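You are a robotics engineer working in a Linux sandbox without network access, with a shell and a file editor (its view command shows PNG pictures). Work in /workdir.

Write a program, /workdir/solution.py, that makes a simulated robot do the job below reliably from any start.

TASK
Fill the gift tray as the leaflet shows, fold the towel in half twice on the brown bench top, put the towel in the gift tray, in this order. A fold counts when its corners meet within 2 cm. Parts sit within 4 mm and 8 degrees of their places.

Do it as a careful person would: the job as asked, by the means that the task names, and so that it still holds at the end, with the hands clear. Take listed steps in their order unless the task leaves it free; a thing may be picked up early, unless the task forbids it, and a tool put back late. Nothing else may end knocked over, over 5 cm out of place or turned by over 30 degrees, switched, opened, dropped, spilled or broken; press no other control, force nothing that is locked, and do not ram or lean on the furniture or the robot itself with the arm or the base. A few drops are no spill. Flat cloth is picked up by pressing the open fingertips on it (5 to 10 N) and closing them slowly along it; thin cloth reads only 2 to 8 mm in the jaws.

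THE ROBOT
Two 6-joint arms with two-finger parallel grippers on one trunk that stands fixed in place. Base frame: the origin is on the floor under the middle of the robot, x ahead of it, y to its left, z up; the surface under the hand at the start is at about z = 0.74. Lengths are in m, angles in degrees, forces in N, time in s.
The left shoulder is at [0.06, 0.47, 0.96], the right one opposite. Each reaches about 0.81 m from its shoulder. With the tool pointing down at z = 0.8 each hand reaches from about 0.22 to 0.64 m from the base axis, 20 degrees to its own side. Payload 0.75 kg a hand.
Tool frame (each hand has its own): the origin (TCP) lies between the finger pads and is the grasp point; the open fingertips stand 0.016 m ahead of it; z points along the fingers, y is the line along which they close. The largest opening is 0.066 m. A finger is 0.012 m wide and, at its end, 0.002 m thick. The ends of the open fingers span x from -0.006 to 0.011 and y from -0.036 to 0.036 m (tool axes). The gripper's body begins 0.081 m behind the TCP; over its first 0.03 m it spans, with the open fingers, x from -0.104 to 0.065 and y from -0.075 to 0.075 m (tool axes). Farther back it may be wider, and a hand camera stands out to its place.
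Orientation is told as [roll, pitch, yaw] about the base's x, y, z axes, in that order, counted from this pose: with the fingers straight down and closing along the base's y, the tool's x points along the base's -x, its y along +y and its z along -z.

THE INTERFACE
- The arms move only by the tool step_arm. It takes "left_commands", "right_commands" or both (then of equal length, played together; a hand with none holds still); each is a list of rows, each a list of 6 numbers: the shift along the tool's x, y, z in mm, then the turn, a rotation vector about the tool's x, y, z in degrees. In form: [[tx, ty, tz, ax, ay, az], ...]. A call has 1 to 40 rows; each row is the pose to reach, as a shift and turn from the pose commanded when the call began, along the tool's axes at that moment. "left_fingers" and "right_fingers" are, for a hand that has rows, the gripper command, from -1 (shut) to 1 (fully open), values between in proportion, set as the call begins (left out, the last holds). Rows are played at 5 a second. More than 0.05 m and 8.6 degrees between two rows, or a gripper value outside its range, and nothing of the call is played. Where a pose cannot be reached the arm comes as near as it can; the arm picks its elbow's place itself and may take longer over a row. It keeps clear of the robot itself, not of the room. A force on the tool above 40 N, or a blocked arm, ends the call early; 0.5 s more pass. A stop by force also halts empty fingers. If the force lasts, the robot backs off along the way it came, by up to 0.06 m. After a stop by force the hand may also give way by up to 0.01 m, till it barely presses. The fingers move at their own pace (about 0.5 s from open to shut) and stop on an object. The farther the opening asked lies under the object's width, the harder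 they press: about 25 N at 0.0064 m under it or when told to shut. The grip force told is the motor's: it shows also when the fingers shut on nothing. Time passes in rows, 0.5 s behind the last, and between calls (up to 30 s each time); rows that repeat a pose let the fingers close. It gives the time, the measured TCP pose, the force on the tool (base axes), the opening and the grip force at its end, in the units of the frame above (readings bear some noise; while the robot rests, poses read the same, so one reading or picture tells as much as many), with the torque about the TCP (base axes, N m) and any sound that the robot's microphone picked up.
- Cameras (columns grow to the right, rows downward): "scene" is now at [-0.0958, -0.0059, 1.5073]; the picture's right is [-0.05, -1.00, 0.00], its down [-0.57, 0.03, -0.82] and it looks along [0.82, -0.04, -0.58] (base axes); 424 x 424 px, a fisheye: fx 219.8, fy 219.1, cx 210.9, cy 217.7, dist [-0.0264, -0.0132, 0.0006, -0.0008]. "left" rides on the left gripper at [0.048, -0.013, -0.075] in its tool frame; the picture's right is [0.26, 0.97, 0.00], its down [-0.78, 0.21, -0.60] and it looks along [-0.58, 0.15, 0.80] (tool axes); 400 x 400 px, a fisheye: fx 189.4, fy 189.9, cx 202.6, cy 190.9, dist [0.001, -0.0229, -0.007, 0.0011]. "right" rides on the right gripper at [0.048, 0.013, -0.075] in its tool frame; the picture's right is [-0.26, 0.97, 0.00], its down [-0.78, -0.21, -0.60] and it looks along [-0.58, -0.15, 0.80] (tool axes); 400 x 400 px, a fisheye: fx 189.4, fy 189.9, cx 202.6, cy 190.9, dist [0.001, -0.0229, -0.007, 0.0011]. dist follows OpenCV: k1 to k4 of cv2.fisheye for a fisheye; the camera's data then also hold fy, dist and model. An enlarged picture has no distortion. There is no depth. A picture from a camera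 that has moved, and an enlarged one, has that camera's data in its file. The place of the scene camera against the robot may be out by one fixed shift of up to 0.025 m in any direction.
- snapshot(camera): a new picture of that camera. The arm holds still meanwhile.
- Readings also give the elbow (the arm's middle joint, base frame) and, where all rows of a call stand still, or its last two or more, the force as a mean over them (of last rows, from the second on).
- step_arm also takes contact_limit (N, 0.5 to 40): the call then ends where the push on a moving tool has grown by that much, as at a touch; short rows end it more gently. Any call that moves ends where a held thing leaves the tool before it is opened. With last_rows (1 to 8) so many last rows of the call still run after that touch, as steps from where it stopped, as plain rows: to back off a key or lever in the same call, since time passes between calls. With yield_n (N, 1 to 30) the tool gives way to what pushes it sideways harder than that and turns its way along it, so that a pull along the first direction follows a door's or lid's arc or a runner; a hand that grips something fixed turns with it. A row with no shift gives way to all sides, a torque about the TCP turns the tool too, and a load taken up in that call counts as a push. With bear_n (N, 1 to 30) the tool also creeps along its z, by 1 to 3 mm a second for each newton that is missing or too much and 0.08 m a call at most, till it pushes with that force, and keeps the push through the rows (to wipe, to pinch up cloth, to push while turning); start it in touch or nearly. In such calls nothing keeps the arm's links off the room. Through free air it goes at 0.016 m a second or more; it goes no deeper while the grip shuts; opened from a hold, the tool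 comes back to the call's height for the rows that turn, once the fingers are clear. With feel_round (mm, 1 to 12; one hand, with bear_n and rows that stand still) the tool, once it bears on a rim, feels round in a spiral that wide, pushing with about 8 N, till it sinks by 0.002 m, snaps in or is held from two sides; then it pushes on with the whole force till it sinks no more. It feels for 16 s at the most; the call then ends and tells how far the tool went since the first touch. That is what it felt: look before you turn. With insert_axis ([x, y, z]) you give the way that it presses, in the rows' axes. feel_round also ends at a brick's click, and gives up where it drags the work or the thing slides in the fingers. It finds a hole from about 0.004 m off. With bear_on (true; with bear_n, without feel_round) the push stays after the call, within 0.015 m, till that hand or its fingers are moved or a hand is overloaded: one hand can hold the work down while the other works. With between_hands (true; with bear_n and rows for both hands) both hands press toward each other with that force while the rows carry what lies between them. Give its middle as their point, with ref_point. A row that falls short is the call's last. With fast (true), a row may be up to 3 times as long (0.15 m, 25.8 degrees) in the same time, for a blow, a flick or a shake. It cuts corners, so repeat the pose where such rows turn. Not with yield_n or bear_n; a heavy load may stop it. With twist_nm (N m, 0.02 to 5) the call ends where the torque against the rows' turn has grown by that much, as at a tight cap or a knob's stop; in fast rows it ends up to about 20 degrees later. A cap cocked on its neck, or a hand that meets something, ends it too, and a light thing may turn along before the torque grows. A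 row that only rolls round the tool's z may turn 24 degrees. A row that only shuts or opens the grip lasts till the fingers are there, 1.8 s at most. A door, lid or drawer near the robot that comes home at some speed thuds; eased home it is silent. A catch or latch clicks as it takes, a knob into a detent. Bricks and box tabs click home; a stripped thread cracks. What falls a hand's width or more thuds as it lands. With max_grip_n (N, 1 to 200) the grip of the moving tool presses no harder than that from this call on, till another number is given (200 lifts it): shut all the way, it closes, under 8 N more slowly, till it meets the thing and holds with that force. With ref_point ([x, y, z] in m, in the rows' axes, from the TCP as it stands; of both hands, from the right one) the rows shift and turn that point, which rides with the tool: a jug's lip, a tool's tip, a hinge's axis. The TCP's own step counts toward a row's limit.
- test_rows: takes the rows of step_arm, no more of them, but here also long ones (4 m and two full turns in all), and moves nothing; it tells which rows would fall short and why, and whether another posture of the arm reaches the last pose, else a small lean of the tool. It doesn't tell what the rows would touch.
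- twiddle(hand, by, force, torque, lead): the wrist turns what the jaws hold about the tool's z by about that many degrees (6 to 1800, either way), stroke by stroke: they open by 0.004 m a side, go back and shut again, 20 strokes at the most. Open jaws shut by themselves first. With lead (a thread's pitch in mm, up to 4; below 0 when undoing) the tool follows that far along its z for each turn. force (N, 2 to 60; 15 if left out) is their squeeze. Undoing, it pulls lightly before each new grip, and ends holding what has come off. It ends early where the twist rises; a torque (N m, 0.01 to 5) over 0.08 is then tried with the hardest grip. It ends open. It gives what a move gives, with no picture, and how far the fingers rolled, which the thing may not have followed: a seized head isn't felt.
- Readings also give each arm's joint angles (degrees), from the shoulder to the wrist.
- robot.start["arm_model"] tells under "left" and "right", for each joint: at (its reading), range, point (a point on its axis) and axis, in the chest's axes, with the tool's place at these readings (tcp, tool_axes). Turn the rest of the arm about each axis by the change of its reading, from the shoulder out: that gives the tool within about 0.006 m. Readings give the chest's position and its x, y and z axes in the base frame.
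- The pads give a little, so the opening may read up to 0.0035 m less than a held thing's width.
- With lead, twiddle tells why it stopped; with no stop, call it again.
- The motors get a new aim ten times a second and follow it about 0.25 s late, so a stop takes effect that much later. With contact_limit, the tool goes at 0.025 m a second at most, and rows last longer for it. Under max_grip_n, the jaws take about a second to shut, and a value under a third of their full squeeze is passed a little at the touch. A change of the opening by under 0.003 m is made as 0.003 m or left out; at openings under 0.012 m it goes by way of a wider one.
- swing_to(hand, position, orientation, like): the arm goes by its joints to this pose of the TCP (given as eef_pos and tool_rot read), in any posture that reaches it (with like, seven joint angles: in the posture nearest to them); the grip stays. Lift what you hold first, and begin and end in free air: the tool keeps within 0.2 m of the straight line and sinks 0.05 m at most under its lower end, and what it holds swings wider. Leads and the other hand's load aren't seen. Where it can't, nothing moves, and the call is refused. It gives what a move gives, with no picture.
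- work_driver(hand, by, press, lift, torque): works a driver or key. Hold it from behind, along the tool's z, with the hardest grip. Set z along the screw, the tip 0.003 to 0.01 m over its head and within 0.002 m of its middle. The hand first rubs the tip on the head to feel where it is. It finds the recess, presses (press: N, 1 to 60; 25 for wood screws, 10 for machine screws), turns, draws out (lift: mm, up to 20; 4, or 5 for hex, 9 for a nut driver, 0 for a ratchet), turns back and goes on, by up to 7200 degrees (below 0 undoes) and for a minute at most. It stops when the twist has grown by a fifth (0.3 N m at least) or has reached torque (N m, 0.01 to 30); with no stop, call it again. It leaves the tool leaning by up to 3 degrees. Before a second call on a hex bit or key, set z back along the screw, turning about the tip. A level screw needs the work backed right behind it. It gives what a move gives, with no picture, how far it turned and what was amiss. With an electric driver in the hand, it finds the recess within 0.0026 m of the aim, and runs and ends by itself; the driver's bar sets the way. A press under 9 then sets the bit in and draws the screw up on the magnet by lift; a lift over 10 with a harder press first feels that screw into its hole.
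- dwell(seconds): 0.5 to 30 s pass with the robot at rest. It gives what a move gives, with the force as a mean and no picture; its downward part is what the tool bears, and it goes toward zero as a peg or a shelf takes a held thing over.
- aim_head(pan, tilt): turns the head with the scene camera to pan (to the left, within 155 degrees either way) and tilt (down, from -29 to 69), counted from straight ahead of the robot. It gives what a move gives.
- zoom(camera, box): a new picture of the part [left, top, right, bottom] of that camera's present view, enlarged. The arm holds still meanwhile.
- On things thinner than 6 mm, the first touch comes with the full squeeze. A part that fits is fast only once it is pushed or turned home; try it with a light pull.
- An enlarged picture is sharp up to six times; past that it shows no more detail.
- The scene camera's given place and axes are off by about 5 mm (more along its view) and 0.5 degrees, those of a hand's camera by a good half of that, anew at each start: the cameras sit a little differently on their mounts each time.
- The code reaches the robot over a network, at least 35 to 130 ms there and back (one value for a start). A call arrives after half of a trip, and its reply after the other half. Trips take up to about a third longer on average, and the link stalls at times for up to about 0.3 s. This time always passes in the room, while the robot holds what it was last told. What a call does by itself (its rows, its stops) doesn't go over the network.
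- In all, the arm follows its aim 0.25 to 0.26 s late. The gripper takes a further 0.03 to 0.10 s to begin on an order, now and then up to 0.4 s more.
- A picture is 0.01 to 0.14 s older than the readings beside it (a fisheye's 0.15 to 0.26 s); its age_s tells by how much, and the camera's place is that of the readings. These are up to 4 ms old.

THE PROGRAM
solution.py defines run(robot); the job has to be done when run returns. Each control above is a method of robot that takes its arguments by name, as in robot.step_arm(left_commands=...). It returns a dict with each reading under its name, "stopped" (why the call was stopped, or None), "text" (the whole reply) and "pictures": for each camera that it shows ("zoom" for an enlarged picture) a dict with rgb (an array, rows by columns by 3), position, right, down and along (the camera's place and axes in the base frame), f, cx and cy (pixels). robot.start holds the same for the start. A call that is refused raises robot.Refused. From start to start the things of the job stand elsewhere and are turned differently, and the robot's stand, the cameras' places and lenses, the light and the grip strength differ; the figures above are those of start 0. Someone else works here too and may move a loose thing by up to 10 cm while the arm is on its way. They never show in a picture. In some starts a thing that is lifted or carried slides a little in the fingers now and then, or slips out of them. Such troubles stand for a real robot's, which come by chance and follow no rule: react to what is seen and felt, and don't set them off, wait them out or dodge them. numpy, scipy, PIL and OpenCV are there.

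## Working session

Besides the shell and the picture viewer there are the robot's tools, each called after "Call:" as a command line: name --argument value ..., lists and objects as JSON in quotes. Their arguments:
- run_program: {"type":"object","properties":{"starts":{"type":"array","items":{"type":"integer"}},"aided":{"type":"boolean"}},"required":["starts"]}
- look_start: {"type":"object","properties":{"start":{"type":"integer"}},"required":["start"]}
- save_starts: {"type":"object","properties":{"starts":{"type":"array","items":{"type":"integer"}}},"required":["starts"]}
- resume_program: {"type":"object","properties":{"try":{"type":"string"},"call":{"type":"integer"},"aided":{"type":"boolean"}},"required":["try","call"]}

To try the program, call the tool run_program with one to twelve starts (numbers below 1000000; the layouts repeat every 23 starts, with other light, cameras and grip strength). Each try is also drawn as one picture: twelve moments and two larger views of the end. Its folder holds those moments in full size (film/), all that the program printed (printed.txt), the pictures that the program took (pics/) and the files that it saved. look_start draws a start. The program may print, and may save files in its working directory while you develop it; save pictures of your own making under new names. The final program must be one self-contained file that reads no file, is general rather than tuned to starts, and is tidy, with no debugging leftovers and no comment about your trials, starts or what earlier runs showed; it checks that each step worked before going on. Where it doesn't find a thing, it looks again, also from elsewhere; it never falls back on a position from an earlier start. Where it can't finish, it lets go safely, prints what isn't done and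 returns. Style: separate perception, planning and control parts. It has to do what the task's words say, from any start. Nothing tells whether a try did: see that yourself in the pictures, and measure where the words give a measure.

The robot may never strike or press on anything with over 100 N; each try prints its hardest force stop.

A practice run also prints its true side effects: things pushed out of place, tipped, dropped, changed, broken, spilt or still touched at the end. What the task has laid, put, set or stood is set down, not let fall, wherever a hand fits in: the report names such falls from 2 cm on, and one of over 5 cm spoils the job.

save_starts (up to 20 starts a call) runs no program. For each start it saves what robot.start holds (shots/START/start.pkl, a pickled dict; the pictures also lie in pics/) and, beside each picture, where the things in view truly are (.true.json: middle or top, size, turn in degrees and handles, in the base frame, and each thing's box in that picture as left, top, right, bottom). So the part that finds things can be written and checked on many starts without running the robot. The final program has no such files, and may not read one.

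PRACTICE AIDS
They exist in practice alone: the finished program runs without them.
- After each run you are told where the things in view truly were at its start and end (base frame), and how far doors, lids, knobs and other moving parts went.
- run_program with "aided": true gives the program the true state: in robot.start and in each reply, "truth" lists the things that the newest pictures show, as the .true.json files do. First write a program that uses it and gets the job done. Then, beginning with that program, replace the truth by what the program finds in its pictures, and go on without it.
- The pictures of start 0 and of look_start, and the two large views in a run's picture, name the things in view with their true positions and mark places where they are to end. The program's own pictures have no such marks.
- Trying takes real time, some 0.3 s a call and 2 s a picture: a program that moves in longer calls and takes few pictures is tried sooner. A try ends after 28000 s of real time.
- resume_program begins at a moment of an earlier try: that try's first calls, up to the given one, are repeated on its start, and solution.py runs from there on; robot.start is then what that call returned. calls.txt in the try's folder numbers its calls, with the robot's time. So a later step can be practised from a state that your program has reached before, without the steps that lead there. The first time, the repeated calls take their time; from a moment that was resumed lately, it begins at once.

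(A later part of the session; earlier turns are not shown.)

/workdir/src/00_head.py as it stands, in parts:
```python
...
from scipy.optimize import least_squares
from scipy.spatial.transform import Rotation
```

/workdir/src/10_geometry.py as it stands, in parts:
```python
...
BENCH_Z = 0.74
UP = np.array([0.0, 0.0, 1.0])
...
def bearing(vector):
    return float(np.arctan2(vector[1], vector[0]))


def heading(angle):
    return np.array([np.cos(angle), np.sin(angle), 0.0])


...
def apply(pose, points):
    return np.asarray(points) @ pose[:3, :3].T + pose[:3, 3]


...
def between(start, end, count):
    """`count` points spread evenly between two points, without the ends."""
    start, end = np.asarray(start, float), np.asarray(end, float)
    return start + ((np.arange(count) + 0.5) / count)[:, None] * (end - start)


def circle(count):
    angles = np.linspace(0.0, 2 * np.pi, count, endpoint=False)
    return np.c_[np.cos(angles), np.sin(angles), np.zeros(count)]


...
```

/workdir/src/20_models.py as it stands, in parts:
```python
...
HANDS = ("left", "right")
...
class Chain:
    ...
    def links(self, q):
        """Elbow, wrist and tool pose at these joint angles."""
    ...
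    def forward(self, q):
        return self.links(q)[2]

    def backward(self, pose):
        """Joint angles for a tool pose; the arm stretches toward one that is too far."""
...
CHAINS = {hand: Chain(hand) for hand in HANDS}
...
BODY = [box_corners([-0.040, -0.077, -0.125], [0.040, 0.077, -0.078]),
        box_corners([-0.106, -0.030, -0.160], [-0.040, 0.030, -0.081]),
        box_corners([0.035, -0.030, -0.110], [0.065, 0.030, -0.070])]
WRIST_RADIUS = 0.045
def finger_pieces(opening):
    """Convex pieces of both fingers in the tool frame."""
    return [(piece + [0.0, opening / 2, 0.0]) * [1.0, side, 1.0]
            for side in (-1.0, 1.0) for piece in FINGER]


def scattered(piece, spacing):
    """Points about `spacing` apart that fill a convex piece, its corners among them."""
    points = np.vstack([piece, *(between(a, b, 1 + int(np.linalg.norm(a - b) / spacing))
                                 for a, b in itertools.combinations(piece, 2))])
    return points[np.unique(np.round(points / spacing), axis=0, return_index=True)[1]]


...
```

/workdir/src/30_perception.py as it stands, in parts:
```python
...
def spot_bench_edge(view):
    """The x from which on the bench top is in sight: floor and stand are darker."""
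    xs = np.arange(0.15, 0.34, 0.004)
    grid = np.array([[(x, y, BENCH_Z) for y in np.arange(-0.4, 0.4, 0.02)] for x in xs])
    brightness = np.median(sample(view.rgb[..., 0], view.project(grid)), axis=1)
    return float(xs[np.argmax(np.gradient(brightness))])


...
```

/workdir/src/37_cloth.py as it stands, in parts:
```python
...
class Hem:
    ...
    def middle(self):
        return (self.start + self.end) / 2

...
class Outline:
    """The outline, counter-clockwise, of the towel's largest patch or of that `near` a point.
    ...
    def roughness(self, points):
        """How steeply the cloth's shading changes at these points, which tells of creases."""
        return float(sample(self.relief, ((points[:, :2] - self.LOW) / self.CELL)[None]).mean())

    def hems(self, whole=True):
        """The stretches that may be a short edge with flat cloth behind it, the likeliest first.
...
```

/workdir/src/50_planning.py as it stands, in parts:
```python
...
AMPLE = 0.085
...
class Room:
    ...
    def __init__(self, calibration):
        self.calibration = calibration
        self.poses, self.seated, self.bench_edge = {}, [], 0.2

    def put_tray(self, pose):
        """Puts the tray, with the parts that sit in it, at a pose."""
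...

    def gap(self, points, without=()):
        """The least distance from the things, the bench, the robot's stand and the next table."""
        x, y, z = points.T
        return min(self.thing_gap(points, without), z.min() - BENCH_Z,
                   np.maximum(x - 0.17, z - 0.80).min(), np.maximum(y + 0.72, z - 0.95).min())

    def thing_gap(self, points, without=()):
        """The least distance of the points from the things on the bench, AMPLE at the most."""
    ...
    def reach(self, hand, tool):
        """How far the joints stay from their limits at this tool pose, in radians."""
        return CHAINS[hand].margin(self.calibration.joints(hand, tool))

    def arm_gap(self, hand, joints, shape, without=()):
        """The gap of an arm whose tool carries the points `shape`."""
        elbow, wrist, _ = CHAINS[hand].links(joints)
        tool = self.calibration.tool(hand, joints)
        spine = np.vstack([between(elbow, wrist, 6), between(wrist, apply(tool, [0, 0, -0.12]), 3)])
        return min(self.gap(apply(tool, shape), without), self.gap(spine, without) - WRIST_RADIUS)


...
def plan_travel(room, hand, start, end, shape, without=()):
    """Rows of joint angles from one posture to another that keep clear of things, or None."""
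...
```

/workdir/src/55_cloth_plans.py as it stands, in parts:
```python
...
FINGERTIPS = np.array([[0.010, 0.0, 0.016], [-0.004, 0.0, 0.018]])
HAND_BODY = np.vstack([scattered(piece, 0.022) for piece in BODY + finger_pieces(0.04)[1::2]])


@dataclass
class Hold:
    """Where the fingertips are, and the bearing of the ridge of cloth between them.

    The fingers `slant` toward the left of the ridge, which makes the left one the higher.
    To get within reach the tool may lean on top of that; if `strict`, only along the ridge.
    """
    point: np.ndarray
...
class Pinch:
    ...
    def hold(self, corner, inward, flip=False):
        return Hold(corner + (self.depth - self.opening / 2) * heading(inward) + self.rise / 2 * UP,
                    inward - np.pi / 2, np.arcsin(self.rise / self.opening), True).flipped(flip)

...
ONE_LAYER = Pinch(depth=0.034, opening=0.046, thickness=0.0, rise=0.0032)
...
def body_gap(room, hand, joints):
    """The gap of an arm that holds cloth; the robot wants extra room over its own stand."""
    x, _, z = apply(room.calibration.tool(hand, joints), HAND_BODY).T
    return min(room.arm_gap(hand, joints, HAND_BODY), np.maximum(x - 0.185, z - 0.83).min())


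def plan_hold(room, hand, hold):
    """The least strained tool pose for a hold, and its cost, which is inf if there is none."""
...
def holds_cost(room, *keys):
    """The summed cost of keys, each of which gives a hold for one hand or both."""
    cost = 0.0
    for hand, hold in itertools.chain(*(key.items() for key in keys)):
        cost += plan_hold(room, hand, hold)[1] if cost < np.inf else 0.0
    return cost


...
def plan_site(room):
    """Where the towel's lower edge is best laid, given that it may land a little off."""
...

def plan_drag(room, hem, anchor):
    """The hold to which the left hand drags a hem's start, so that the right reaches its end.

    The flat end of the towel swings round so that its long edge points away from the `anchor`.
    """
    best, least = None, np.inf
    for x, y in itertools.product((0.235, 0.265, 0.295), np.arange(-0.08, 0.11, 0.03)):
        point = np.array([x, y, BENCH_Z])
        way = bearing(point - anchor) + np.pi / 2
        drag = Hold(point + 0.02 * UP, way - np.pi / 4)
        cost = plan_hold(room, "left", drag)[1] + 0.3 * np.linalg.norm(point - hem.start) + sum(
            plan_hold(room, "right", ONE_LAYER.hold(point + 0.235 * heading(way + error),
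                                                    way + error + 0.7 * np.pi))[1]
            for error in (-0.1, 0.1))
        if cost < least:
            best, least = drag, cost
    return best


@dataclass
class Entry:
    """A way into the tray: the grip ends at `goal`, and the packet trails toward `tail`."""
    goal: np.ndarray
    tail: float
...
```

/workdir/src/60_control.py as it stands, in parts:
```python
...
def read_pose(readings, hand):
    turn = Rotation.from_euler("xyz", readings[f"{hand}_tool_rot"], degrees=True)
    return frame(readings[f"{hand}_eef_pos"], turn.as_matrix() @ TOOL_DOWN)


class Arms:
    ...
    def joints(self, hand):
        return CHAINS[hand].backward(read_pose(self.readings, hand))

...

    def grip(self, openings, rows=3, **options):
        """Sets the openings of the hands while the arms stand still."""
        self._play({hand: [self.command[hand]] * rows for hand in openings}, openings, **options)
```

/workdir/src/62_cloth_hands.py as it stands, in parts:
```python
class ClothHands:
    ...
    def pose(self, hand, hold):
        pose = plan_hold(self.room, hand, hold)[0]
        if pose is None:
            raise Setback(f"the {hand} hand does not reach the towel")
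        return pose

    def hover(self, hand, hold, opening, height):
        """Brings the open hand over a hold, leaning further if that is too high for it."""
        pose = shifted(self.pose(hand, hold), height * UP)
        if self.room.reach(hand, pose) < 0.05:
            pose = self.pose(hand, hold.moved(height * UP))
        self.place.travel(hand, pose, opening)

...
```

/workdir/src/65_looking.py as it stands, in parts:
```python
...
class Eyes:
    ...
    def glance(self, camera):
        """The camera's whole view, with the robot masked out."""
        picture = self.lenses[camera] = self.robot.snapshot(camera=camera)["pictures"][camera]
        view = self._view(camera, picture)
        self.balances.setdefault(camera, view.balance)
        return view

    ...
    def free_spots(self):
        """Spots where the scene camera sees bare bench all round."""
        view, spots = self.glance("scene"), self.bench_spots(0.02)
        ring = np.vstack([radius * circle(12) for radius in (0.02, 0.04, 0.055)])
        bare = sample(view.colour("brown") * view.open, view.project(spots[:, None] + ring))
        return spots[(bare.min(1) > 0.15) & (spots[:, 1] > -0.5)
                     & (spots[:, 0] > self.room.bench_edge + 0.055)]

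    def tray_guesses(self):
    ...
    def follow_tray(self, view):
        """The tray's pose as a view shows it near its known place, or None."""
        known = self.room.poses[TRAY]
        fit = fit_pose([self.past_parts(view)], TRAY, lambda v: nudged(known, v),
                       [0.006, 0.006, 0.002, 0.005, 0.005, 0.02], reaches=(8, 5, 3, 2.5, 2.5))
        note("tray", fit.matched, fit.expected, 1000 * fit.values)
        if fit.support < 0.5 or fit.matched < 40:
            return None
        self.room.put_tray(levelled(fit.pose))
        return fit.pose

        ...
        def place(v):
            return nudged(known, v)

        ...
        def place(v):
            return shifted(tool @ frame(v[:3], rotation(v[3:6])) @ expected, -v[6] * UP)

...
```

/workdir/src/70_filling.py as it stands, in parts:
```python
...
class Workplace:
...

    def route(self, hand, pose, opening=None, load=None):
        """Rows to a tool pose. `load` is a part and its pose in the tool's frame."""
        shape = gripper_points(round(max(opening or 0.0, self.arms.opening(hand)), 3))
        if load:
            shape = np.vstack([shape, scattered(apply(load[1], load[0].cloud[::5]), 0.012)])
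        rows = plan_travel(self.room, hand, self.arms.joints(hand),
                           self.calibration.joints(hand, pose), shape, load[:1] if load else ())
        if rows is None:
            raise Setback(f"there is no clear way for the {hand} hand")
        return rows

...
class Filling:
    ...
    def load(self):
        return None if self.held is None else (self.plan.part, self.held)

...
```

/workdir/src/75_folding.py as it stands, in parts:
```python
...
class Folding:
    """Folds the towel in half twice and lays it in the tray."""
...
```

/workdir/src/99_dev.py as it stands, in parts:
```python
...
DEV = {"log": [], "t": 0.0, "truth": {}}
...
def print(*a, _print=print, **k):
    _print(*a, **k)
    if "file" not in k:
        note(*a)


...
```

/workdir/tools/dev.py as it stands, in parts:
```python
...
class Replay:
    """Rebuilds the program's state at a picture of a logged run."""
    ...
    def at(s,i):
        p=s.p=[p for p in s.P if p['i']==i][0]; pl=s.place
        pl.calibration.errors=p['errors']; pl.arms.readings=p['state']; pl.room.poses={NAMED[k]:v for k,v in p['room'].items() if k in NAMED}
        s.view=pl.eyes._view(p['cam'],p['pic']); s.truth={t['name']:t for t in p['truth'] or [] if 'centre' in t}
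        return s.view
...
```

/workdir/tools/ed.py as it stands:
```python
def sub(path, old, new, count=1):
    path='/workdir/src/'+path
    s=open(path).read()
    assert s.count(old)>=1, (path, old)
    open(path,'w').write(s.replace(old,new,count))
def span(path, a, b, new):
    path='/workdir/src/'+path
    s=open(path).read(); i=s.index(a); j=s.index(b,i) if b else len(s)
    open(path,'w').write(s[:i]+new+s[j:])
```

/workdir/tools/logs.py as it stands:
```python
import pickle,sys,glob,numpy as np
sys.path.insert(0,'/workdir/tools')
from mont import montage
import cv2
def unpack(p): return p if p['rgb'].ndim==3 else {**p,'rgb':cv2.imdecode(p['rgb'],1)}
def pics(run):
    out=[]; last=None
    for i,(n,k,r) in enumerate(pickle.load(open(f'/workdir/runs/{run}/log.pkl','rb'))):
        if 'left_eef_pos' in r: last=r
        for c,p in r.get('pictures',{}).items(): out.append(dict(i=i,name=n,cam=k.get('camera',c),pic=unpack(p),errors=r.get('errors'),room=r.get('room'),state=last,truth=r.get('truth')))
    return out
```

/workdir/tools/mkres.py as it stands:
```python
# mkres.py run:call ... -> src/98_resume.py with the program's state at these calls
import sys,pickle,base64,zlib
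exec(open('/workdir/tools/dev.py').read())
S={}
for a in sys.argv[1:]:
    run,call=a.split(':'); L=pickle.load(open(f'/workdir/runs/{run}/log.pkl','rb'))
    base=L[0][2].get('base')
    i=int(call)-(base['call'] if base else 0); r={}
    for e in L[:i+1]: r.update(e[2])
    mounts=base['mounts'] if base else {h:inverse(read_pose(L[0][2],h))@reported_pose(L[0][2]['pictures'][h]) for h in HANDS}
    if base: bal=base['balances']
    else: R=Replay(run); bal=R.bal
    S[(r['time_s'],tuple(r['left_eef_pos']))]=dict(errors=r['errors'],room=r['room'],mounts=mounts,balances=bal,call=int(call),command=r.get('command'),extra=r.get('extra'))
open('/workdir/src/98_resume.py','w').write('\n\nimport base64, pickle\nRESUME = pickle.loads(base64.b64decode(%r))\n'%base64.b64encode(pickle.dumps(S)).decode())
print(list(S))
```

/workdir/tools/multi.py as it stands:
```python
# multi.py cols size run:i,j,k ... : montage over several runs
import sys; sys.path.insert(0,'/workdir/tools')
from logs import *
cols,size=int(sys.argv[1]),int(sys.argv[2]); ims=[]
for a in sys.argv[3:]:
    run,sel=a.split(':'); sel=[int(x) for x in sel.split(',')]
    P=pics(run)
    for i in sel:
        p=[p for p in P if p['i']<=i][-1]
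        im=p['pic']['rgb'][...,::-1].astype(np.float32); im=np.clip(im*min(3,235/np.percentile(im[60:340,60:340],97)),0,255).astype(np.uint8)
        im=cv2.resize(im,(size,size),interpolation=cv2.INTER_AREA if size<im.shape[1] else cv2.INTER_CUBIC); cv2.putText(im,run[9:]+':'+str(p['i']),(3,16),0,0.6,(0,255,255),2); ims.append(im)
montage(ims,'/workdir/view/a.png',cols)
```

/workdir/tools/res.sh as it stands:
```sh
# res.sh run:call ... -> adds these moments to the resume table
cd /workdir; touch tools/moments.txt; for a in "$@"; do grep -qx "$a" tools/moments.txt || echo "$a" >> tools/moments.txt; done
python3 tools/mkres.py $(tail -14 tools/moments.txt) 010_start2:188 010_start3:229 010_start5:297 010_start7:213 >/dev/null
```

```bash
cd /workdir && sed -n '/^GRIP_POINT/,/^class Chain/p;/^def arm_pieces/,/^class /p' src/20_models.py | head -70; cat > /tmp/a.py <<'EOF'
exec(open('/workdir/tools/dev.py').read())
from scipy.spatial.distance import cdist
def cloud(hand,j):
    e,w,t=CHAINS[hand].links(j)
    return apply(t,HAND_BODY),np.vstack([between(e,w,8),between(w,apply(t,[0,0,-0.12]),3)])
for s in (1,11,14,15,16,10,22,21,20,6):
    L=pickle.load(open(f'/workdir/runs/078_start{s}/log.pkl','rb')); out=[]
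    for i,(n,k,r) in enumerate(L):
        if n!='step_arm': continue
        (a,b),(c,d)=[cloud(h,CHAINS[h].backward(read_pose(r,h))) for h in HANDS]
        g=[cdist(a,c).min(),min(cdist(a,d).min(),cdist(b,c).min())-.045,cdist(b,d).min()-.09]
        out.append((round(1000*min(g)),i,int(np.argmin(g))))
    print(s,sorted(out)[:8])
EOF
python3 /tmp/a.py
```

```text
def arm_pieces(hand, joints, opening):
    """Convex pieces that together cover an arm, in the base frame."""
    chain = CHAINS[hand]
    elbow, wrist, tool = chain.links(joints)
    knob = WRIST_RADIUS * np.vstack([np.eye(3), -np.eye(3)])
    spine = [chain.shoulder - 0.2 * UP, chain.shoulder, elbow, wrist, apply(tool, [0.0, 0.0, -0.13])]
    return [apply(tool, piece) for piece in finger_pieces(opening) + BODY] + [
        np.vstack([a + knob, b + knob]) for a, b in itertools.pairwise(spine)]


@dataclass
class Edges:
1 [(-27, 321, 1), (-22, 322, 1), (-22, 323, 1), (-20, 325, 2), (-20, 326, 2), (-20, 327, 2), (-20, 328, 2), (-20, 329, 2)]
11 [(13, 269, 1), (15, 270, 1), (24, 268, 1), (25, 267, 1), (28, 266, 1), (30, 261, 0), (34, 265, 1), (36, 263, 0)]
14 [(14, 192, 0), (15, 198, 0), (16, 199, 0), (19, 196, 0), (19, 197, 0), (24, 195, 0), (26, 194, 0), (29, 221, 0)]
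15 [(7, 196, 1), (9, 197, 1), (16, 195, 1), (18, 194, 1), (25, 193, 1), (32, 192, 1), (35, 219, 0), (36, 220, 0)]
16 [(25, 245, 0), (26, 246, 0), (27, 244, 0), (28, 247, 0), (39, 222, 0), (42, 221, 0), (50, 215, 0), (50, 218, 0)]
10 [(6, 221, 0), (10, 222, 0), (14, 220, 0), (15, 219, 0), (15, 245, 0), (18, 244, 0), (18, 246, 0), (21, 218, 0)]
22 [(5, 259, 0), (10, 260, 0), (11, 256, 0), (18, 257, 0), (18, 258, 0), (19, 255, 0), (22, 253, 0), (28, 251, 0)]
21 [(13, 281, 0), (14, 287, 0), (16, 283, 0), (17, 284, 0), (17, 288, 0), (20, 285, 0), (23, 286, 0), (40, 279, 0)]
20 [(27, 223, 1), (28, 224, 1), (35, 221, 0), (37, 215, 0), (37, 222, 0), (38, 217, 0), (38, 246, 0), (38, 247, 0)]
6 [(6, 201, 0), (6, 206, 0), (9, 205, 0), (15, 204, 0), (16, 202, 0), (16, 203, 0), (17, 199, 0), (23, 197, 0)]
```

```bash
cd /workdir && sed -n '/^FULL_OPENING/,/^def gripper_points/p' src/20_models.py | head -60; grep -n "^BODY" -A8 src/20_models.py; cat > /tmp/a.py <<'EOF'
exec(open('/workdir/tools/dev.py').read())
import matplotlib
EOF
cat > /tmp/a.py <<'EOF'
exec(open('/workdir/tools/dev.py').read())
ims=[]
for s,i in ((1,321),(22,259),(15,196),(16,245)):
    L=pickle.load(open(f'/workdir/runs/078_start{s}/log.pkl','rb')); r=L[i][2]
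    im=np.full((800,400,3),255,np.uint8)
    for h,col in zip(HANDS,((255,0,0),(0,0,255))):
        e,w,t=CHAINS[h].links(CHAINS[h].backward(read_pose(r,h)))
        P=np.vstack([apply(t,HAND_BODY),between(e,w,20),between(w,t[:3,3],20)])
        for p in P:
            cv2.circle(im,(int(200-p[1]*700),int(480-p[0]*700)),2,col,-1); cv2.circle(im,(int(200-p[1]*700),int(790-(p[2]-.74)*700)),2,col,-1)
    ims.append(im)
cv2.imwrite('/workdir/view/a.png',np.hstack(ims))
EOF
python3 /tmp/a.py
```

```text
FULL_OPENING = 0.066


class Chain:
    """Kinematics of one arm: waist, shoulder, elbow and a spherical wrist (radians)."""

    UPPER, FORE, HAND = 0.3059, 0.3, 0.1997
    UPPER_RISE = np.arctan2(0.3, 0.06)
    MOUNT = np.array([[0.0, 0.0, 1.0], [0.0, 1.0, 0.0], [-1.0, 0.0, 0.0]])
    LIMITS = np.radians([[-170, 170], [-100, 67], [22, 160], [-120, 120], [10, 122], [-168, 168]])

    def __init__(self, hand):
        self.sign = -SIDE[hand]
        self.shoulder = np.array([0.06, 0.47 * SIDE[hand], 0.96])

    def links(self, q):
        """Elbow, wrist and tool pose at these joint angles."""
        waist = about_z(self.sign * q[0])
        elbow = self.shoulder + self.UPPER * (waist @ about_y(q[1] - self.UPPER_RISE))[:, 0]
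        axes = waist @ about_y(q[1] + q[2] - np.pi / 2)
        wrist = elbow + self.FORE * axes[:, 0]
        axes = axes @ about_x(self.sign * q[3]) @ about_y(q[4]) @ about_x(self.sign * q[5])
        return elbow, wrist, frame(wrist + self.HAND * axes[:, 0], axes @ self.MOUNT)

    def forward(self, q):
        return self.links(q)[2]

    def backward(self, pose):
        """Joint angles for a tool pose; the arm stretches toward one that is too far."""
        wrist = pose[:3, 3] - self.HAND * pose[:3, 2] - self.shoulder
        span = np.clip(np.linalg.norm(wrist), 0.05, self.UPPER + self.FORE - 1e-6)
        azimuth, rise = bearing(wrist), np.arctan2(wrist[2], np.hypot(wrist[0], wrist[1]))
        excess = self.UPPER ** 2 - self.FORE ** 2
        upper = rise + np.arccos(min(1.0, (span ** 2 + excess) / (2 * self.UPPER * span)))
        fore = rise - np.arccos(min(1.0, (span ** 2 - excess) / (2 * self.FORE * span)))
        turn = (about_z(azimuth) @ about_y(-fore)).T @ pose[:3, :3] @ self.MOUNT.T
        return np.array([self.sign * azimuth, self.UPPER_RISE - upper,
                         np.pi / 2 - self.UPPER_RISE + upper - fore,
                         self.sign * np.arctan2(turn[1, 0], -turn[2, 0]),
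                         np.arccos(np.clip(turn[0, 0], -1.0, 1.0)),
                         self.sign * np.arctan2(turn[0, 1], turn[0, 2])])

    def margin(self, q):
        """How far the joints stay from their limits; below 0 the posture is out of reach."""
        return float(min((q - self.LIMITS[:, 0]).min(), (self.LIMITS[:, 1] - q).min()))

    def limited(self, q):
        return np.clip(q, self.LIMITS[:, 0] + 0.05, self.LIMITS[:, 1] - 0.05)


CHAINS = {hand: Chain(hand) for hand in HANDS}

# One finger as (tool x, distance outward from the jaw's face, tool z) in mm: blade and root.
FINGER = [np.array(piece) / 1000 for piece in (
    [(10, 0, 16), (-4, 0, 18), (10, 3, 16), (-4, 3, 18), (-27, 5, -55), (-27, 12, -55),
     (20, 4, -42), (22, 27, -42), (0, 28, -55)],
    [(26, 5, -44), (28, 31, -42), (26, 5, -60), (28, 33, -60), (-27, 5, -55), (-27, 30, -55),
     (-14, 3, -74), (-14, 34, -74), (14, 3, -74), (14, 34, -74)])]


70:BODY = [box_corners([-0.040, -0.077, -0.125], [0.040, 0.077, -0.078]),
71-        box_corners([-0.106, -0.030, -0.160], [-0.040, 0.030, -0.081]),
72-        box_corners([0.035, -0.030, -0.110], [0.065, 0.030, -0.070])]
73-WRIST_RADIUS = 0.045
74-
75-
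76-def finger_pieces(opening):
77-    """Convex pieces of both fingers in the tool frame."""
78-    return [(piece + [0.0, opening / 2, 0.0]) * [1.0, side, 1.0]
```

View /workdir/view/a.png

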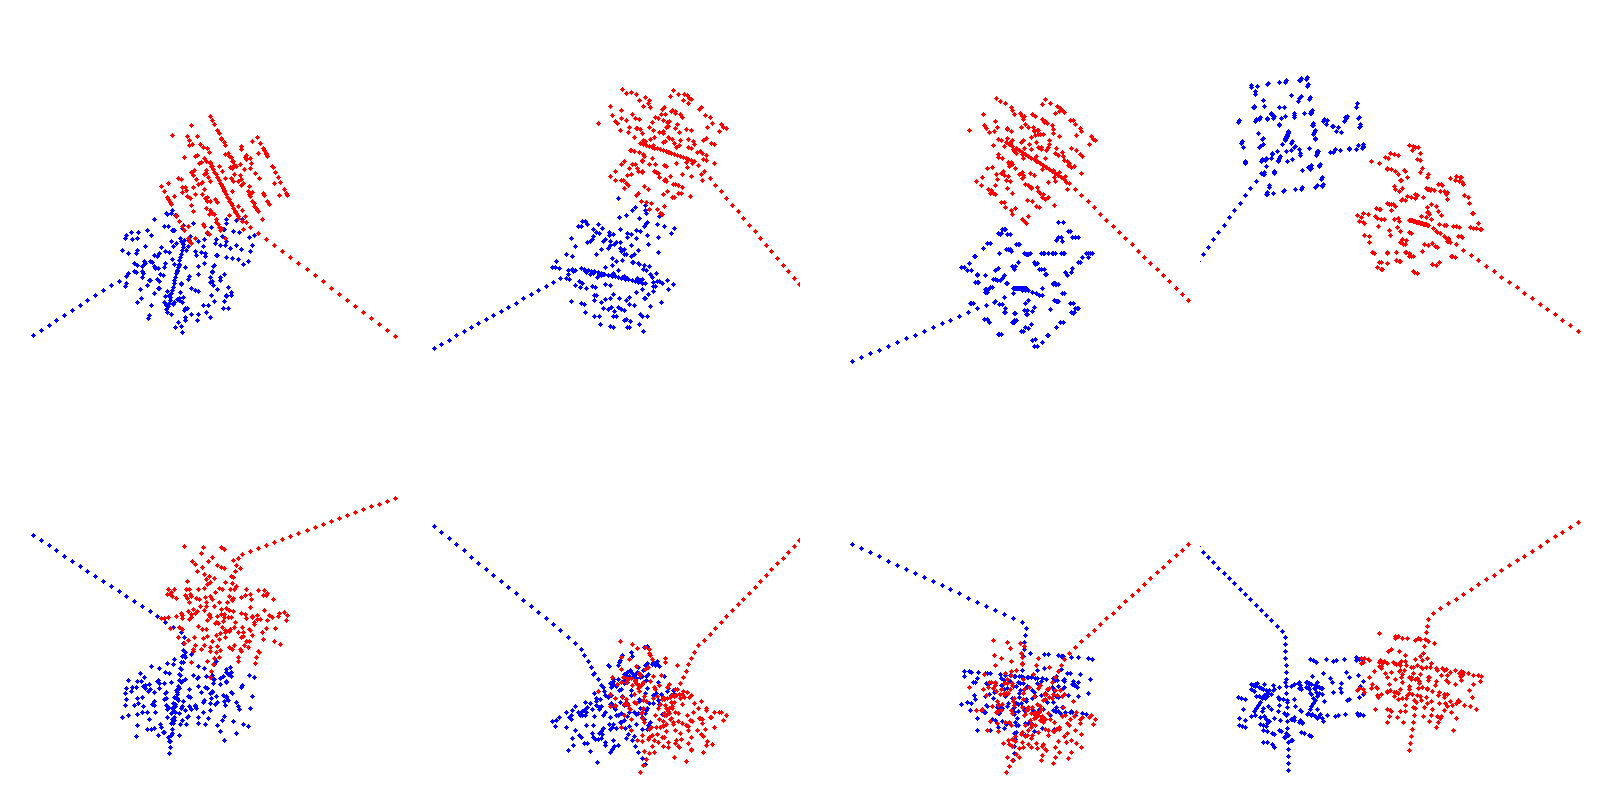

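```bash
cd /workdir && for s in 20 22 21 6; do echo == $s; grep -vE "sink|calib|sight|find tray" runs/078_start$s/notes.txt | grep -A9 -m1 "\] hem " | grep -v " at \[" | sed -E 's/array//g; s/ +/ /g; s/, /,/g' | cut -c1-150; done; python3 tools/multi.py 4 400 078_start20:229,231,232,234 078_start22:265,267,268,270 078_start21:293,295,296,298 078_start6:211,213,214,216
```

```text
== 20
[229 473s] hem [(([292.6,192.4]),([332. ,-67.9]),0.263,9)]
[229 473s] site [343.2 40. ] 12.0 cost 0.5675 0.0361
[231 478s] towel [[330,194,3],[348,-60,3],[422,-36,118],[406,186,124]]
[231 478s] corner left [292.6 192.4] -36 [(([517.4,225.1]),-131,1),(([292.9,192.8]),-38,2)]
[232 478s] towel [[330,194,3],[348,-60,3],[422,-36,118],[406,186,124]]
[232 478s] corner right [332. -67.9] 54 [(([322.2,-71.8]),55,7)]
[234 482s] STAT land1 6 c2 [346,-60,3] c1 [13,254,3] c3 [-4,9,22] c4 [12,235,26] tips [[9,234,21],[-6,8,23]] [0.0032,0.0023] gaps [19,9,254,227,246,23
[235 484s] open [([ 1.7,2.2,-1. ]),([ 1.2,-4.5,-5.9])]
== 22
[265 515s] hem [(([288. ,197.2]),([319.2,-63.3]),0.262,7)]
[265 515s] site [326.2 40. ] 12.0 cost 0.0197 0.0269
[267 520s] towel [[301,190,3],[315,-62,3],[404,-35,119],[394,184,126]]
[267 520s] corner left [288. 197.2] -38 [(([524.2,221.8]),-130,2)]
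[268 520s] towel [[301,190,3],[315,-62,3],[404,-35,119],[394,184,126]]
[268 520s] corner right [319.2 -63.3] 52 [(([311.9,-69.2]),57,4)]
[270 524s] STAT land1 5 c2 [315,-62,2] c1 [9,252,3] c3 [11,13,21] c4 [23,235,24] tips [[29,236,20],[14,14,22]] [0.0035,0.003] gaps [23,17,252,222,239,
[271 526s] open [([ 0.6,4.8,-0.8]),([ 0.9,-5.3,-4.3])]
== 21
[293 627s] hem [(([271.8,177.5]),([365. ,-66.5]),0.261,21)]
[293 627s] site [343.1 80. ] 20.0 cost 0.4947 0.0972
[295 632s] towel [[294,181,3],[368,-62,3],[452,-23,129],[380,193,129]]
[295 632s] corner left [271.8 177.5] -24 [(([494.2,265.1]),-116,2)]
[296 632s] towel [[294,181,3],[368,-62,3],[452,-23,129],[380,193,129]]
[296 632s] corner right [365. -66.5] 66 [(([369. ,-70.7]),67,15)]
[298 637s] STAT land1 21 c2 [359,-64,3] c1 [29,252,3] c3 [32,4,30] c4 [37,234,30] tips [[40,236,21],[26,11,20]] [0.0022,0.0023] gaps [20,32,253,230,24
[299 639s] open [([ 0.5,0.8,-1.7]),([-0.2,-3.4,-4.8])]
== 6
[211 444s] hem [(([288. ,188.1]),([310.7,-69.7]),0.259,5)]
[211 444s] site [326.2 40. ] 12.0 cost 0.0137 0.0269
[213 449s] towel [[303,182,3],[311,-71,3],[399,-45,117],[396,171,127]]
[213 449s] corner left [288. 188.1] -40 [(([512.6,223.6]),-128,4)]
[214 449s] towel [[303,182,3],[311,-71,3],[399,-45,117],[396,170,127]]
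[214 449s] corner right [310.7 -69.7] 50 [(([311.8,-70.7]),56,1)]
[216 453s] STAT land1 5 c2 [311,-70,3] c1 [15,252,3] c3 [17,17,18] c4 [32,233,27] tips [[34,235,22],[19,18,20]] [0.0031,0.0027] gaps [25,23,252,217,23
[217 455s] open [([ 0.9,2.4,-2.5]),([ 1.6,-4.3,-4.1])]
```

View /workdir/view/a.png

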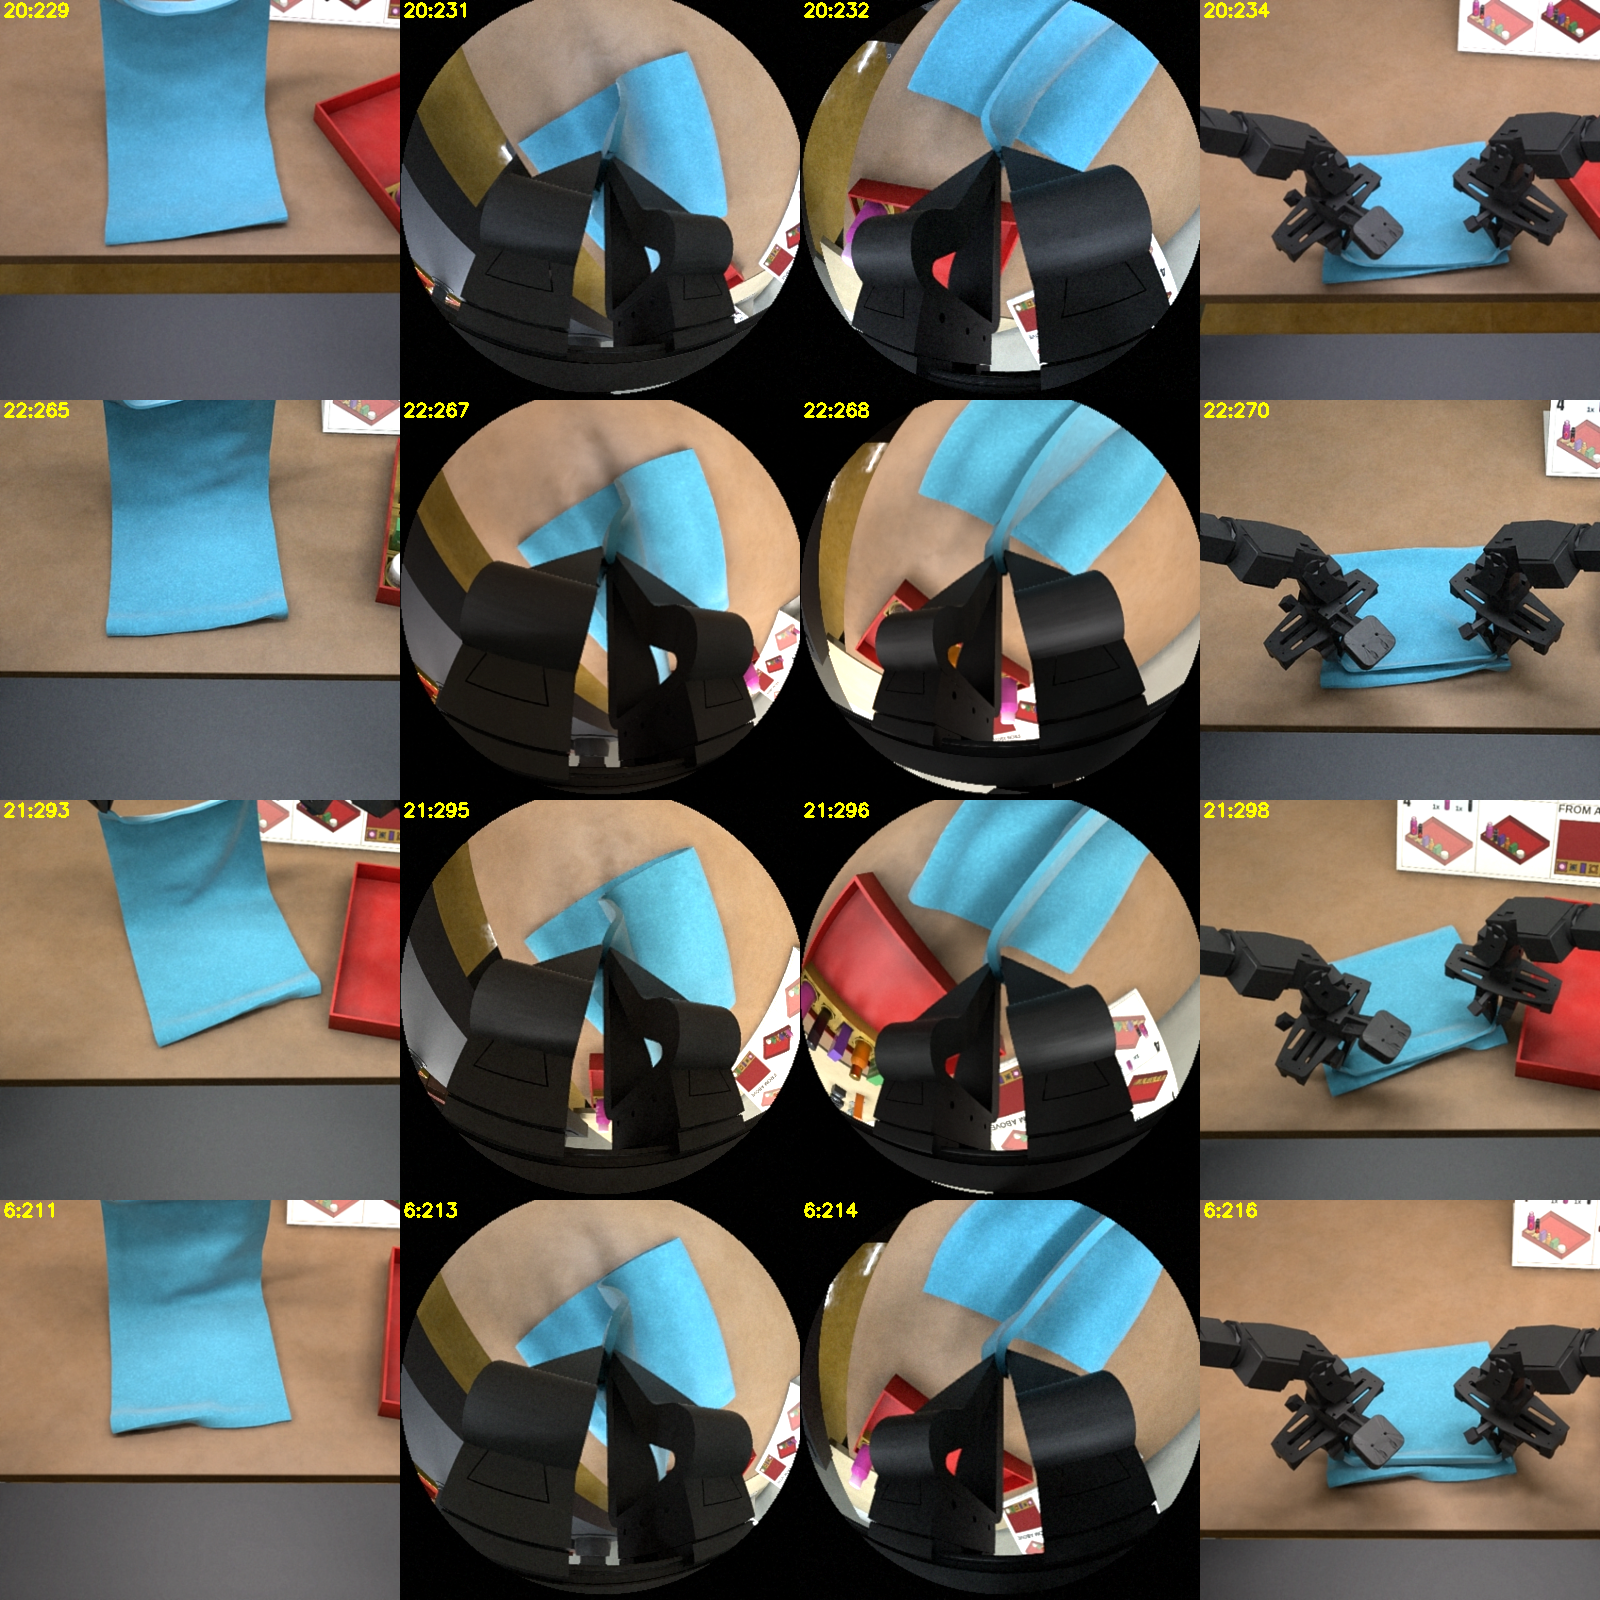

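```bash
cd /workdir && sed -n '/^def finger_pieces/,/^def arm_pieces/p' src/20_models.py; grep -n "AMPLE =" src/*.py; python3 - <<'EOF'
exec(open('tools/ed.py').read())
# other arm as an obstacle
sub('55_cloth_plans.py','''HAND_BODY = np.vstack([scattered(piece, 0.022) for piece in BODY + finger_pieces(0.04)[1::2]])
''','')
sub('20_models.py','''def arm_pieces(hand, joints, opening):''','''HAND_BODY = np.vstack([scattered(piece, 0.022) for piece in BODY + finger_pieces(0.04)[1::2]])


def forearm_points(hand, joints):
    """Points along the middle of an arm from its elbow to its gripper."""
    elbow, wrist, tool = CHAINS[hand].links(joints)
    return np.vstack([between(elbow, wrist, 6), between(wrist, apply(tool, [0.0, 0.0, -0.12]), 3)])


def arm_pieces(hand, joints, opening):''')
sub('50_planning.py','''        self.poses, self.seated, self.bench_edge = {}, [], 0.2
''','''        self.poses, self.seated, self.bench_edge = {}, [], 0.2
        self.still_arm = []
''')
sub('50_planning.py','''    def gap(self, points, without=()):
        """The least distance from the things, the bench, the robot's stand and the next table."""
        x, y, z = points.T
        return min(self.thing_gap(points, without), z.min() - BENCH_Z,
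                   np.maximum(x - 0.17, z - 0.80).min(), np.maximum(y + 0.72, z - 0.95).min())
''','''    def beside(self, hand, joints):
        """This room with one arm standing still in it. The arms may pass each other closely."""
        room = copy.copy(self)
        room.still_arm = [(KDTree(apply(CHAINS[hand].forward(joints), HAND_BODY)), -0.015),
                          (KDTree(forearm_points(hand, joints)), WRIST_RADIUS - 0.015)]
        return room

    def gap(self, points, without=()):
        """The least distance from the things, the bench, the robot and the next table."""
        x, y, z = points.T
        return min(self.thing_gap(points, without), z.min() - BENCH_Z,
                   np.maximum(x - 0.17, z - 0.80).min(), np.maximum(y + 0.72, z - 0.95).min(),
                   *(tree.query(points, distance_upper_bound=AMPLE + radius)[0].min() - radius
                     for tree, radius in self.still_arm))
''')
sub('50_planning.py','''        elbow, wrist, _ = CHAINS[hand].links(joints)
        tool = self.calibration.tool(hand, joints)
        spine = np.vstack([between(elbow, wrist, 6), between(wrist, apply(tool, [0, 0, -0.12]), 3)])
        return min(self.gap(apply(tool, shape), without), self.gap(spine, without) - WRIST_RADIUS)
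''','''        return min(self.gap(apply(self.calibration.tool(hand, joints), shape), without),
                   self.gap(forearm_points(hand, joints), without) - WRIST_RADIUS)
''')
sub('00_head.py','from scipy.spatial.transform','from scipy.spatial import KDTree\nfrom scipy.spatial.transform')
sub('70_filling.py','''    def route(self, hand, pose, opening=None, load=None):''','''    def room_for(self, hand):
        """The room as one hand finds it while the other stands still."""
        other, = set(HANDS) - {hand}
        return self.room.beside(other, self.arms.joints(other))

    def route(self, hand, pose, opening=None, load=None):''')
sub('70_filling.py','rows = plan_travel(self.room, hand,','rows = plan_travel(self.room_for(hand), hand,')
sub('62_cloth_hands.py','pose = plan_hold(self.room, hand, hold)[0]','pose = plan_hold(self.place.room_for(hand), hand, hold)[0]')
sub('62_cloth_hands.py','''        if self.room.reach(hand, pose) < 0.05:
''','''        if self.room.reach(hand, pose) < 0.05 or body_gap(
                self.place.room_for(hand), hand, self.room.calibration.joints(hand, pose)) < 0.02:
''')
span('55_cloth_plans.py','def plan_drag(room, hem, anchor):','@dataclass\nclass Entry','''def plan_drag(room, hem, anchor):
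    """The hold to which the left hand drags a hem's start, so that the right reaches its end.

    The flat end of the towel swings round so that its long edge points away from the `anchor`.
    """
    best, least = None, np.inf
    for x, y, turn in itertools.product((0.235, 0.265, 0.295), np.arange(-0.08, 0.11, 0.03), (0.0, 0.5)):
        point = np.array([x, y, BENCH_Z])
        way = bearing(point - anchor) + np.pi / 2
        drag = Hold(point + 0.02 * UP, way - np.pi / 4 - turn)
        pose, cost = plan_hold(room, "left", drag)
        cost += 0.3 * np.linalg.norm(point - hem.start) + 0.1 * turn
        if cost < least:
            crowded = room.beside("left", room.calibration.joints("left", pose))
            cost += holds_cost(crowded, *({"right": ONE_LAYER.hold(
                point + 0.2 * heading(way + error) + height * UP, way + error + 0.7 * np.pi)}
                for error, height in ((-0.1, 0.0), (0.1, 0.0), (0.0, 0.1))))
        if cost < least:
            best, least = drag, cost
    return best


''')
# free spots keep away from known things
sub('65_looking.py','''        return spots[(bare.min(1) > 0.15) & (spots[:, 1] > -0.5)
                     & (spots[:, 0] > self.room.bench_edge + 0.055)]
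''','''        spots = spots[(bare.min(1) > 0.15) & (spots[:, 1] > -0.5)
                      & (spots[:, 0] > self.room.bench_edge + 0.055)]
        return spots[[self.room.thing_gap(spot + 0.02 * UP[None]) > 0.045 for spot in spots]]
''')
sub('65_looking.py','''        if fit.support < 0.5 or fit.matched < 40:
            return None
''','''        if fit.expected < 15:
            return known
        if fit.support < (0.5 if fit.expected > 60 else 0.7):
            return None
''')
sub('65_looking.py','''        picture = self.lenses[camera] = self.robot.snapshot''','''        if camera in HANDS:
            self.arms.settle()
        picture = self.lenses[camera] = self.robot.snapshot''')
sub('60_control.py','''    def grip(self, openings''','''    def settle(self):
        """Lets the arms come to rest; a picture shows them as they were a moment before."""
        self.readings = self.robot.dwell(seconds=0.5)

    def grip(self, openings''')
EOF
sh build.sh; cat > /tmp/a.py <<'EOF'
exec(open('/workdir/tools/dev.py').read())
import re
for s in (1,11,14,15,16,10,22,21,20,6):
    run=f'078_start{s}'; T=open(f'/workdir/runs/{run}/notes.txt').read()
    i=int(re.search(r'\[(\d+) \d+s\] hems',T).group(1)); R=Replay(run); v=R.at(i); room=R.place.room
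    room.bench_edge=spot_bench_edge(R.at(i-1)); v=R.at(i)
    hem=Outline(v).hems(False)[0]; t=time.time(); d=plan_drag(room,hem,hem.start+0.25*heading(hem.facing)); t=time.time()-t
    pose=plan_hold(room,'left',d)[0]; way=bearing(d.point-hem.start-0.25*heading(hem.facing))+np.pi/2
    cr=room.beside('left',room.calibration.joints('left',pose)); out=[]
    for h in (0,0.13):
        p,c=plan_hold(cr,'right',ONE_LAYER.hold(d.point-0.02*UP+0.225*heading(way)+h*UP,way+0.7*np.pi))
        out.append(p is not None and (round(c,2),round(1000*cr.gap(apply(p,HAND_BODY))-15),round(np.degrees(np.arccos(-p[2,2])))))
    m=re.search(r'\[(\d+) \d+s\] hem ',T); rough=None
    if m:
        o=Outline(R.at(int(m.group(1)))); h=min(o.hems(),key=lambda h:h.middle[0])
        rough=[round(o.roughness(apply(h.site,list(itertools.product(np.linspace(0.012,0.05,9),np.linspace(a,b,12)*h.length,[0.0])))),1) for a,b in ((-.45,-.15),(-.15,.15),(.15,.45))]
    print(s,round(room.bench_edge,3),d.point[:2]*1000,round(np.degrees(way)),round(np.degrees(way-d.ridge)),out,round(t,1),'rough',rough)
EOF
python3 /tmp/a.py
```

```text
def finger_pieces(opening):
    """Convex pieces of both fingers in the tool frame."""
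    return [(piece + [0.0, opening / 2, 0.0]) * [1.0, side, 1.0]
            for side in (-1.0, 1.0) for piece in FINGER]


def scattered(piece, spacing):
    """Points about `spacing` apart that fill a convex piece, its corners among them."""
    points = np.vstack([piece, *(between(a, b, 1 + int(np.linalg.norm(a - b) / spacing))
                                 for a, b in itertools.combinations(piece, 2))])
    return points[np.unique(np.round(points / spacing), axis=0, return_index=True)[1]]


@functools.cache
def gripper_points(opening):
    """Points on the gripper in the tool frame."""
    return np.vstack([*(scattered(piece, 0.007) for piece in finger_pieces(opening)),
                      *(scattered(piece, 0.013) for piece in BODY)])


def arm_pieces(hand, joints, opening):
src/50_planning.py:8:AMPLE = 0.085
2973 solution.py
1 0.282 [265.  10.] -10 74 [(np.float64(0.06), 8, 27), (np.float64(0.01), 58, 16)] 2.5 rough None
11 0.23 [265. -20.] 0 74 [(np.float64(0.07), 8, 27), (np.float64(0.02), 61, 18)] 2.0 rough [1.7, 1.7, 2.1]
14 0.234 [265. -80.] -2 45 [(np.float64(0.02), 30, 18), (np.float64(0.0), 45, 7)] 1.6 rough [1.8, 1.8, 2.1]
15 0.222 [295. -80.] 4 45 [(np.float64(0.06), 6, 24), (np.float64(0.01), 63, 16)] 1.7 rough [1.6, 1.9, 2.0]
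16 0.234 [265. -20.] -11 45 [(np.float64(0.03), 24, 21), (np.float64(0.01), 70, 10)] 1.7 rough [1.7, 2.0, 1.9]
10 0.23 [265. -80.] 2 45 [(np.float64(0.03), 25, 18), (np.float64(0.0), 49, 7)] 1.7 rough [1.9, 2.1, 1.9]
22 0.238 [265. -80.] 6 45 [(np.float64(0.04), 9, 21), (np.float64(0.01), 31, 13)] 1.7 rough [3.7, 2.3, 2.9]
21 0.23 [265. -80.] -4 45 [(np.float64(0.02), 6, 13), (np.float64(0.0), 50, 5)] 1.9 rough [17.0, 22.4, 5.3]
20 0.282 [265. -20.] -13 45 [(np.float64(0.03), 8, 21), (np.float64(0.0), 61, 10)] 1.7 rough [2.1, 1.9, 2.3]
6 0.234 [265. -80.] 6 45 [(np.float64(0.04), 13, 21), (np.float64(0.01), 37, 10)] 1.6 rough [2.0, 13.0, 11.4]
```

```bash
cd /workdir && for s in 11 14 15 16 10 22 21 20 6; do echo -n "$s "; grep -E "\] hem |\] site|\] corner left" runs/078_start$s/notes.txt | tail -3 | sed -E 's/^\[[0-9]+ [0-9]+s\]//; s/array//g; s/ +/ /g; s/, /,/g; s/cost.*//; s/corner left \[[^]]*\] -?[0-9]+//' | tr '\n' ' ' | cut -c1-200; echo; done; grep -E "corner right|pinched" runs/078_start20/notes.txt | head -5 | cut -c1-80
sh tools/res.sh 078_start20:219 078_start14:265
cat > exp/a3.py <<'EOF'

def experiment(place):
    f = Folding(place); H = f.hands
    hem = [l for l in ()]
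    c = np.array(DEV["truth"]["towel"]["own_corners"])
    site = plan_site(f.room)
    p = ONE_LAYER
EOF
grep -n "corner right" runs/078_start20/notes.txt | head -3 | cut -c1-150; sed -n 215,230p runs/078_start20/calls.txt | tr '\n' ';'
```

```text
11  hem [(([312.9,215.5]),([338.8,-39.3]),0.256,6)]  site [326.2 60. ] 12.0    [(([566.4,244.3]),-133,4)] 

14  hem [(([314.7,177.2]),([341.9,-75.1]),0.254,6)]  site [326.2 40. ] 12.0    [(([558.7,213.2]),-132,5),(([316. ,179.9]),-37,6)] 

15  hem [(([324.3,202.7]),([343.5,-52.9]),0.256,4)]  site [326.2 40. ] 12.0    [(([573.9,227.8]),-133,3)] 

16  hem [(([306.8,186.8]),([329.7,-66.4]),0.254,5)]  site [326.2 40. ] 12.0    [(([554.6,217. ]),-133,7)] 

10  hem [(([298.8,159.8]),([337.3,-93.7]),0.256,9)]  site [326.2 40. ] 12.0    [(([547.7,201.6]),-128,1)] 

22  hem [(([288. ,197.2]),([319.2,-63.3]),0.262,7)]  site [326.2 40. ] 12.0    [(([524.2,221.8]),-130,2)] 

21  hem [(([271.8,177.5]),([365. ,-66.5]),0.261,21)]  site [343.1 80. ] 20.0    [(([494.2,265.1]),-116,2)] 

20  hem [(([292.6,192.4]),([332. ,-67.9]),0.263,9)]  site [343.2 40. ] 12.0    [(([517.4,225.1]),-131,1),(([292.9,192.8]),-38,2)] 

6  hem [(([288. ,188.1]),([310.7,-69.7]),0.259,5)]  site [326.2 40. ] 12.0    [(([512.6,223.6]),-128,4)] 

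[211 422s]   pinched left 0.0035
[216 439s] corner right [493.1 -46.4] 112 [(array([495.2, -53.5]), 125, 1)]
[218 441s] corner right [495.2 -53.5] 125 [(array([494.9, -53.5]), 125, 1)]
[223 452s]   pinched right 0.0025
[232 478s] corner right [332.  -67.9] 54 [(array([322.2, -71.8]), 55, 7)]
236:[216 439s] corner right [493.1 -46.4] 112 [(array([495.2, -53.5]), 125, 1)]
238:[218 441s] corner right [495.2 -53.5] 125 [(array([494.9, -53.5]), 125, 1)]
253:[232 478s] corner right [332.  -67.9] 54 [(array([322.2, -71.8]), 55, 7)]
215 439.0 s step_arm;216 439.1 s snapshot;217 441.2 s step_arm;218 441.3 s snapshot;219 443.4 s step_arm;220 445.4 s step_arm;221 447.5 s step_arm;222 450.0 s step_arm;223 452.2 s step_arm;224 453.6 s step_arm;225 454.4 s swing_to;226 463.0 s step_arm;227 465.0 s step_arm;228 472.7 s step_arm;229 472.8 s zoom;230 478.0 s step_arm;
```

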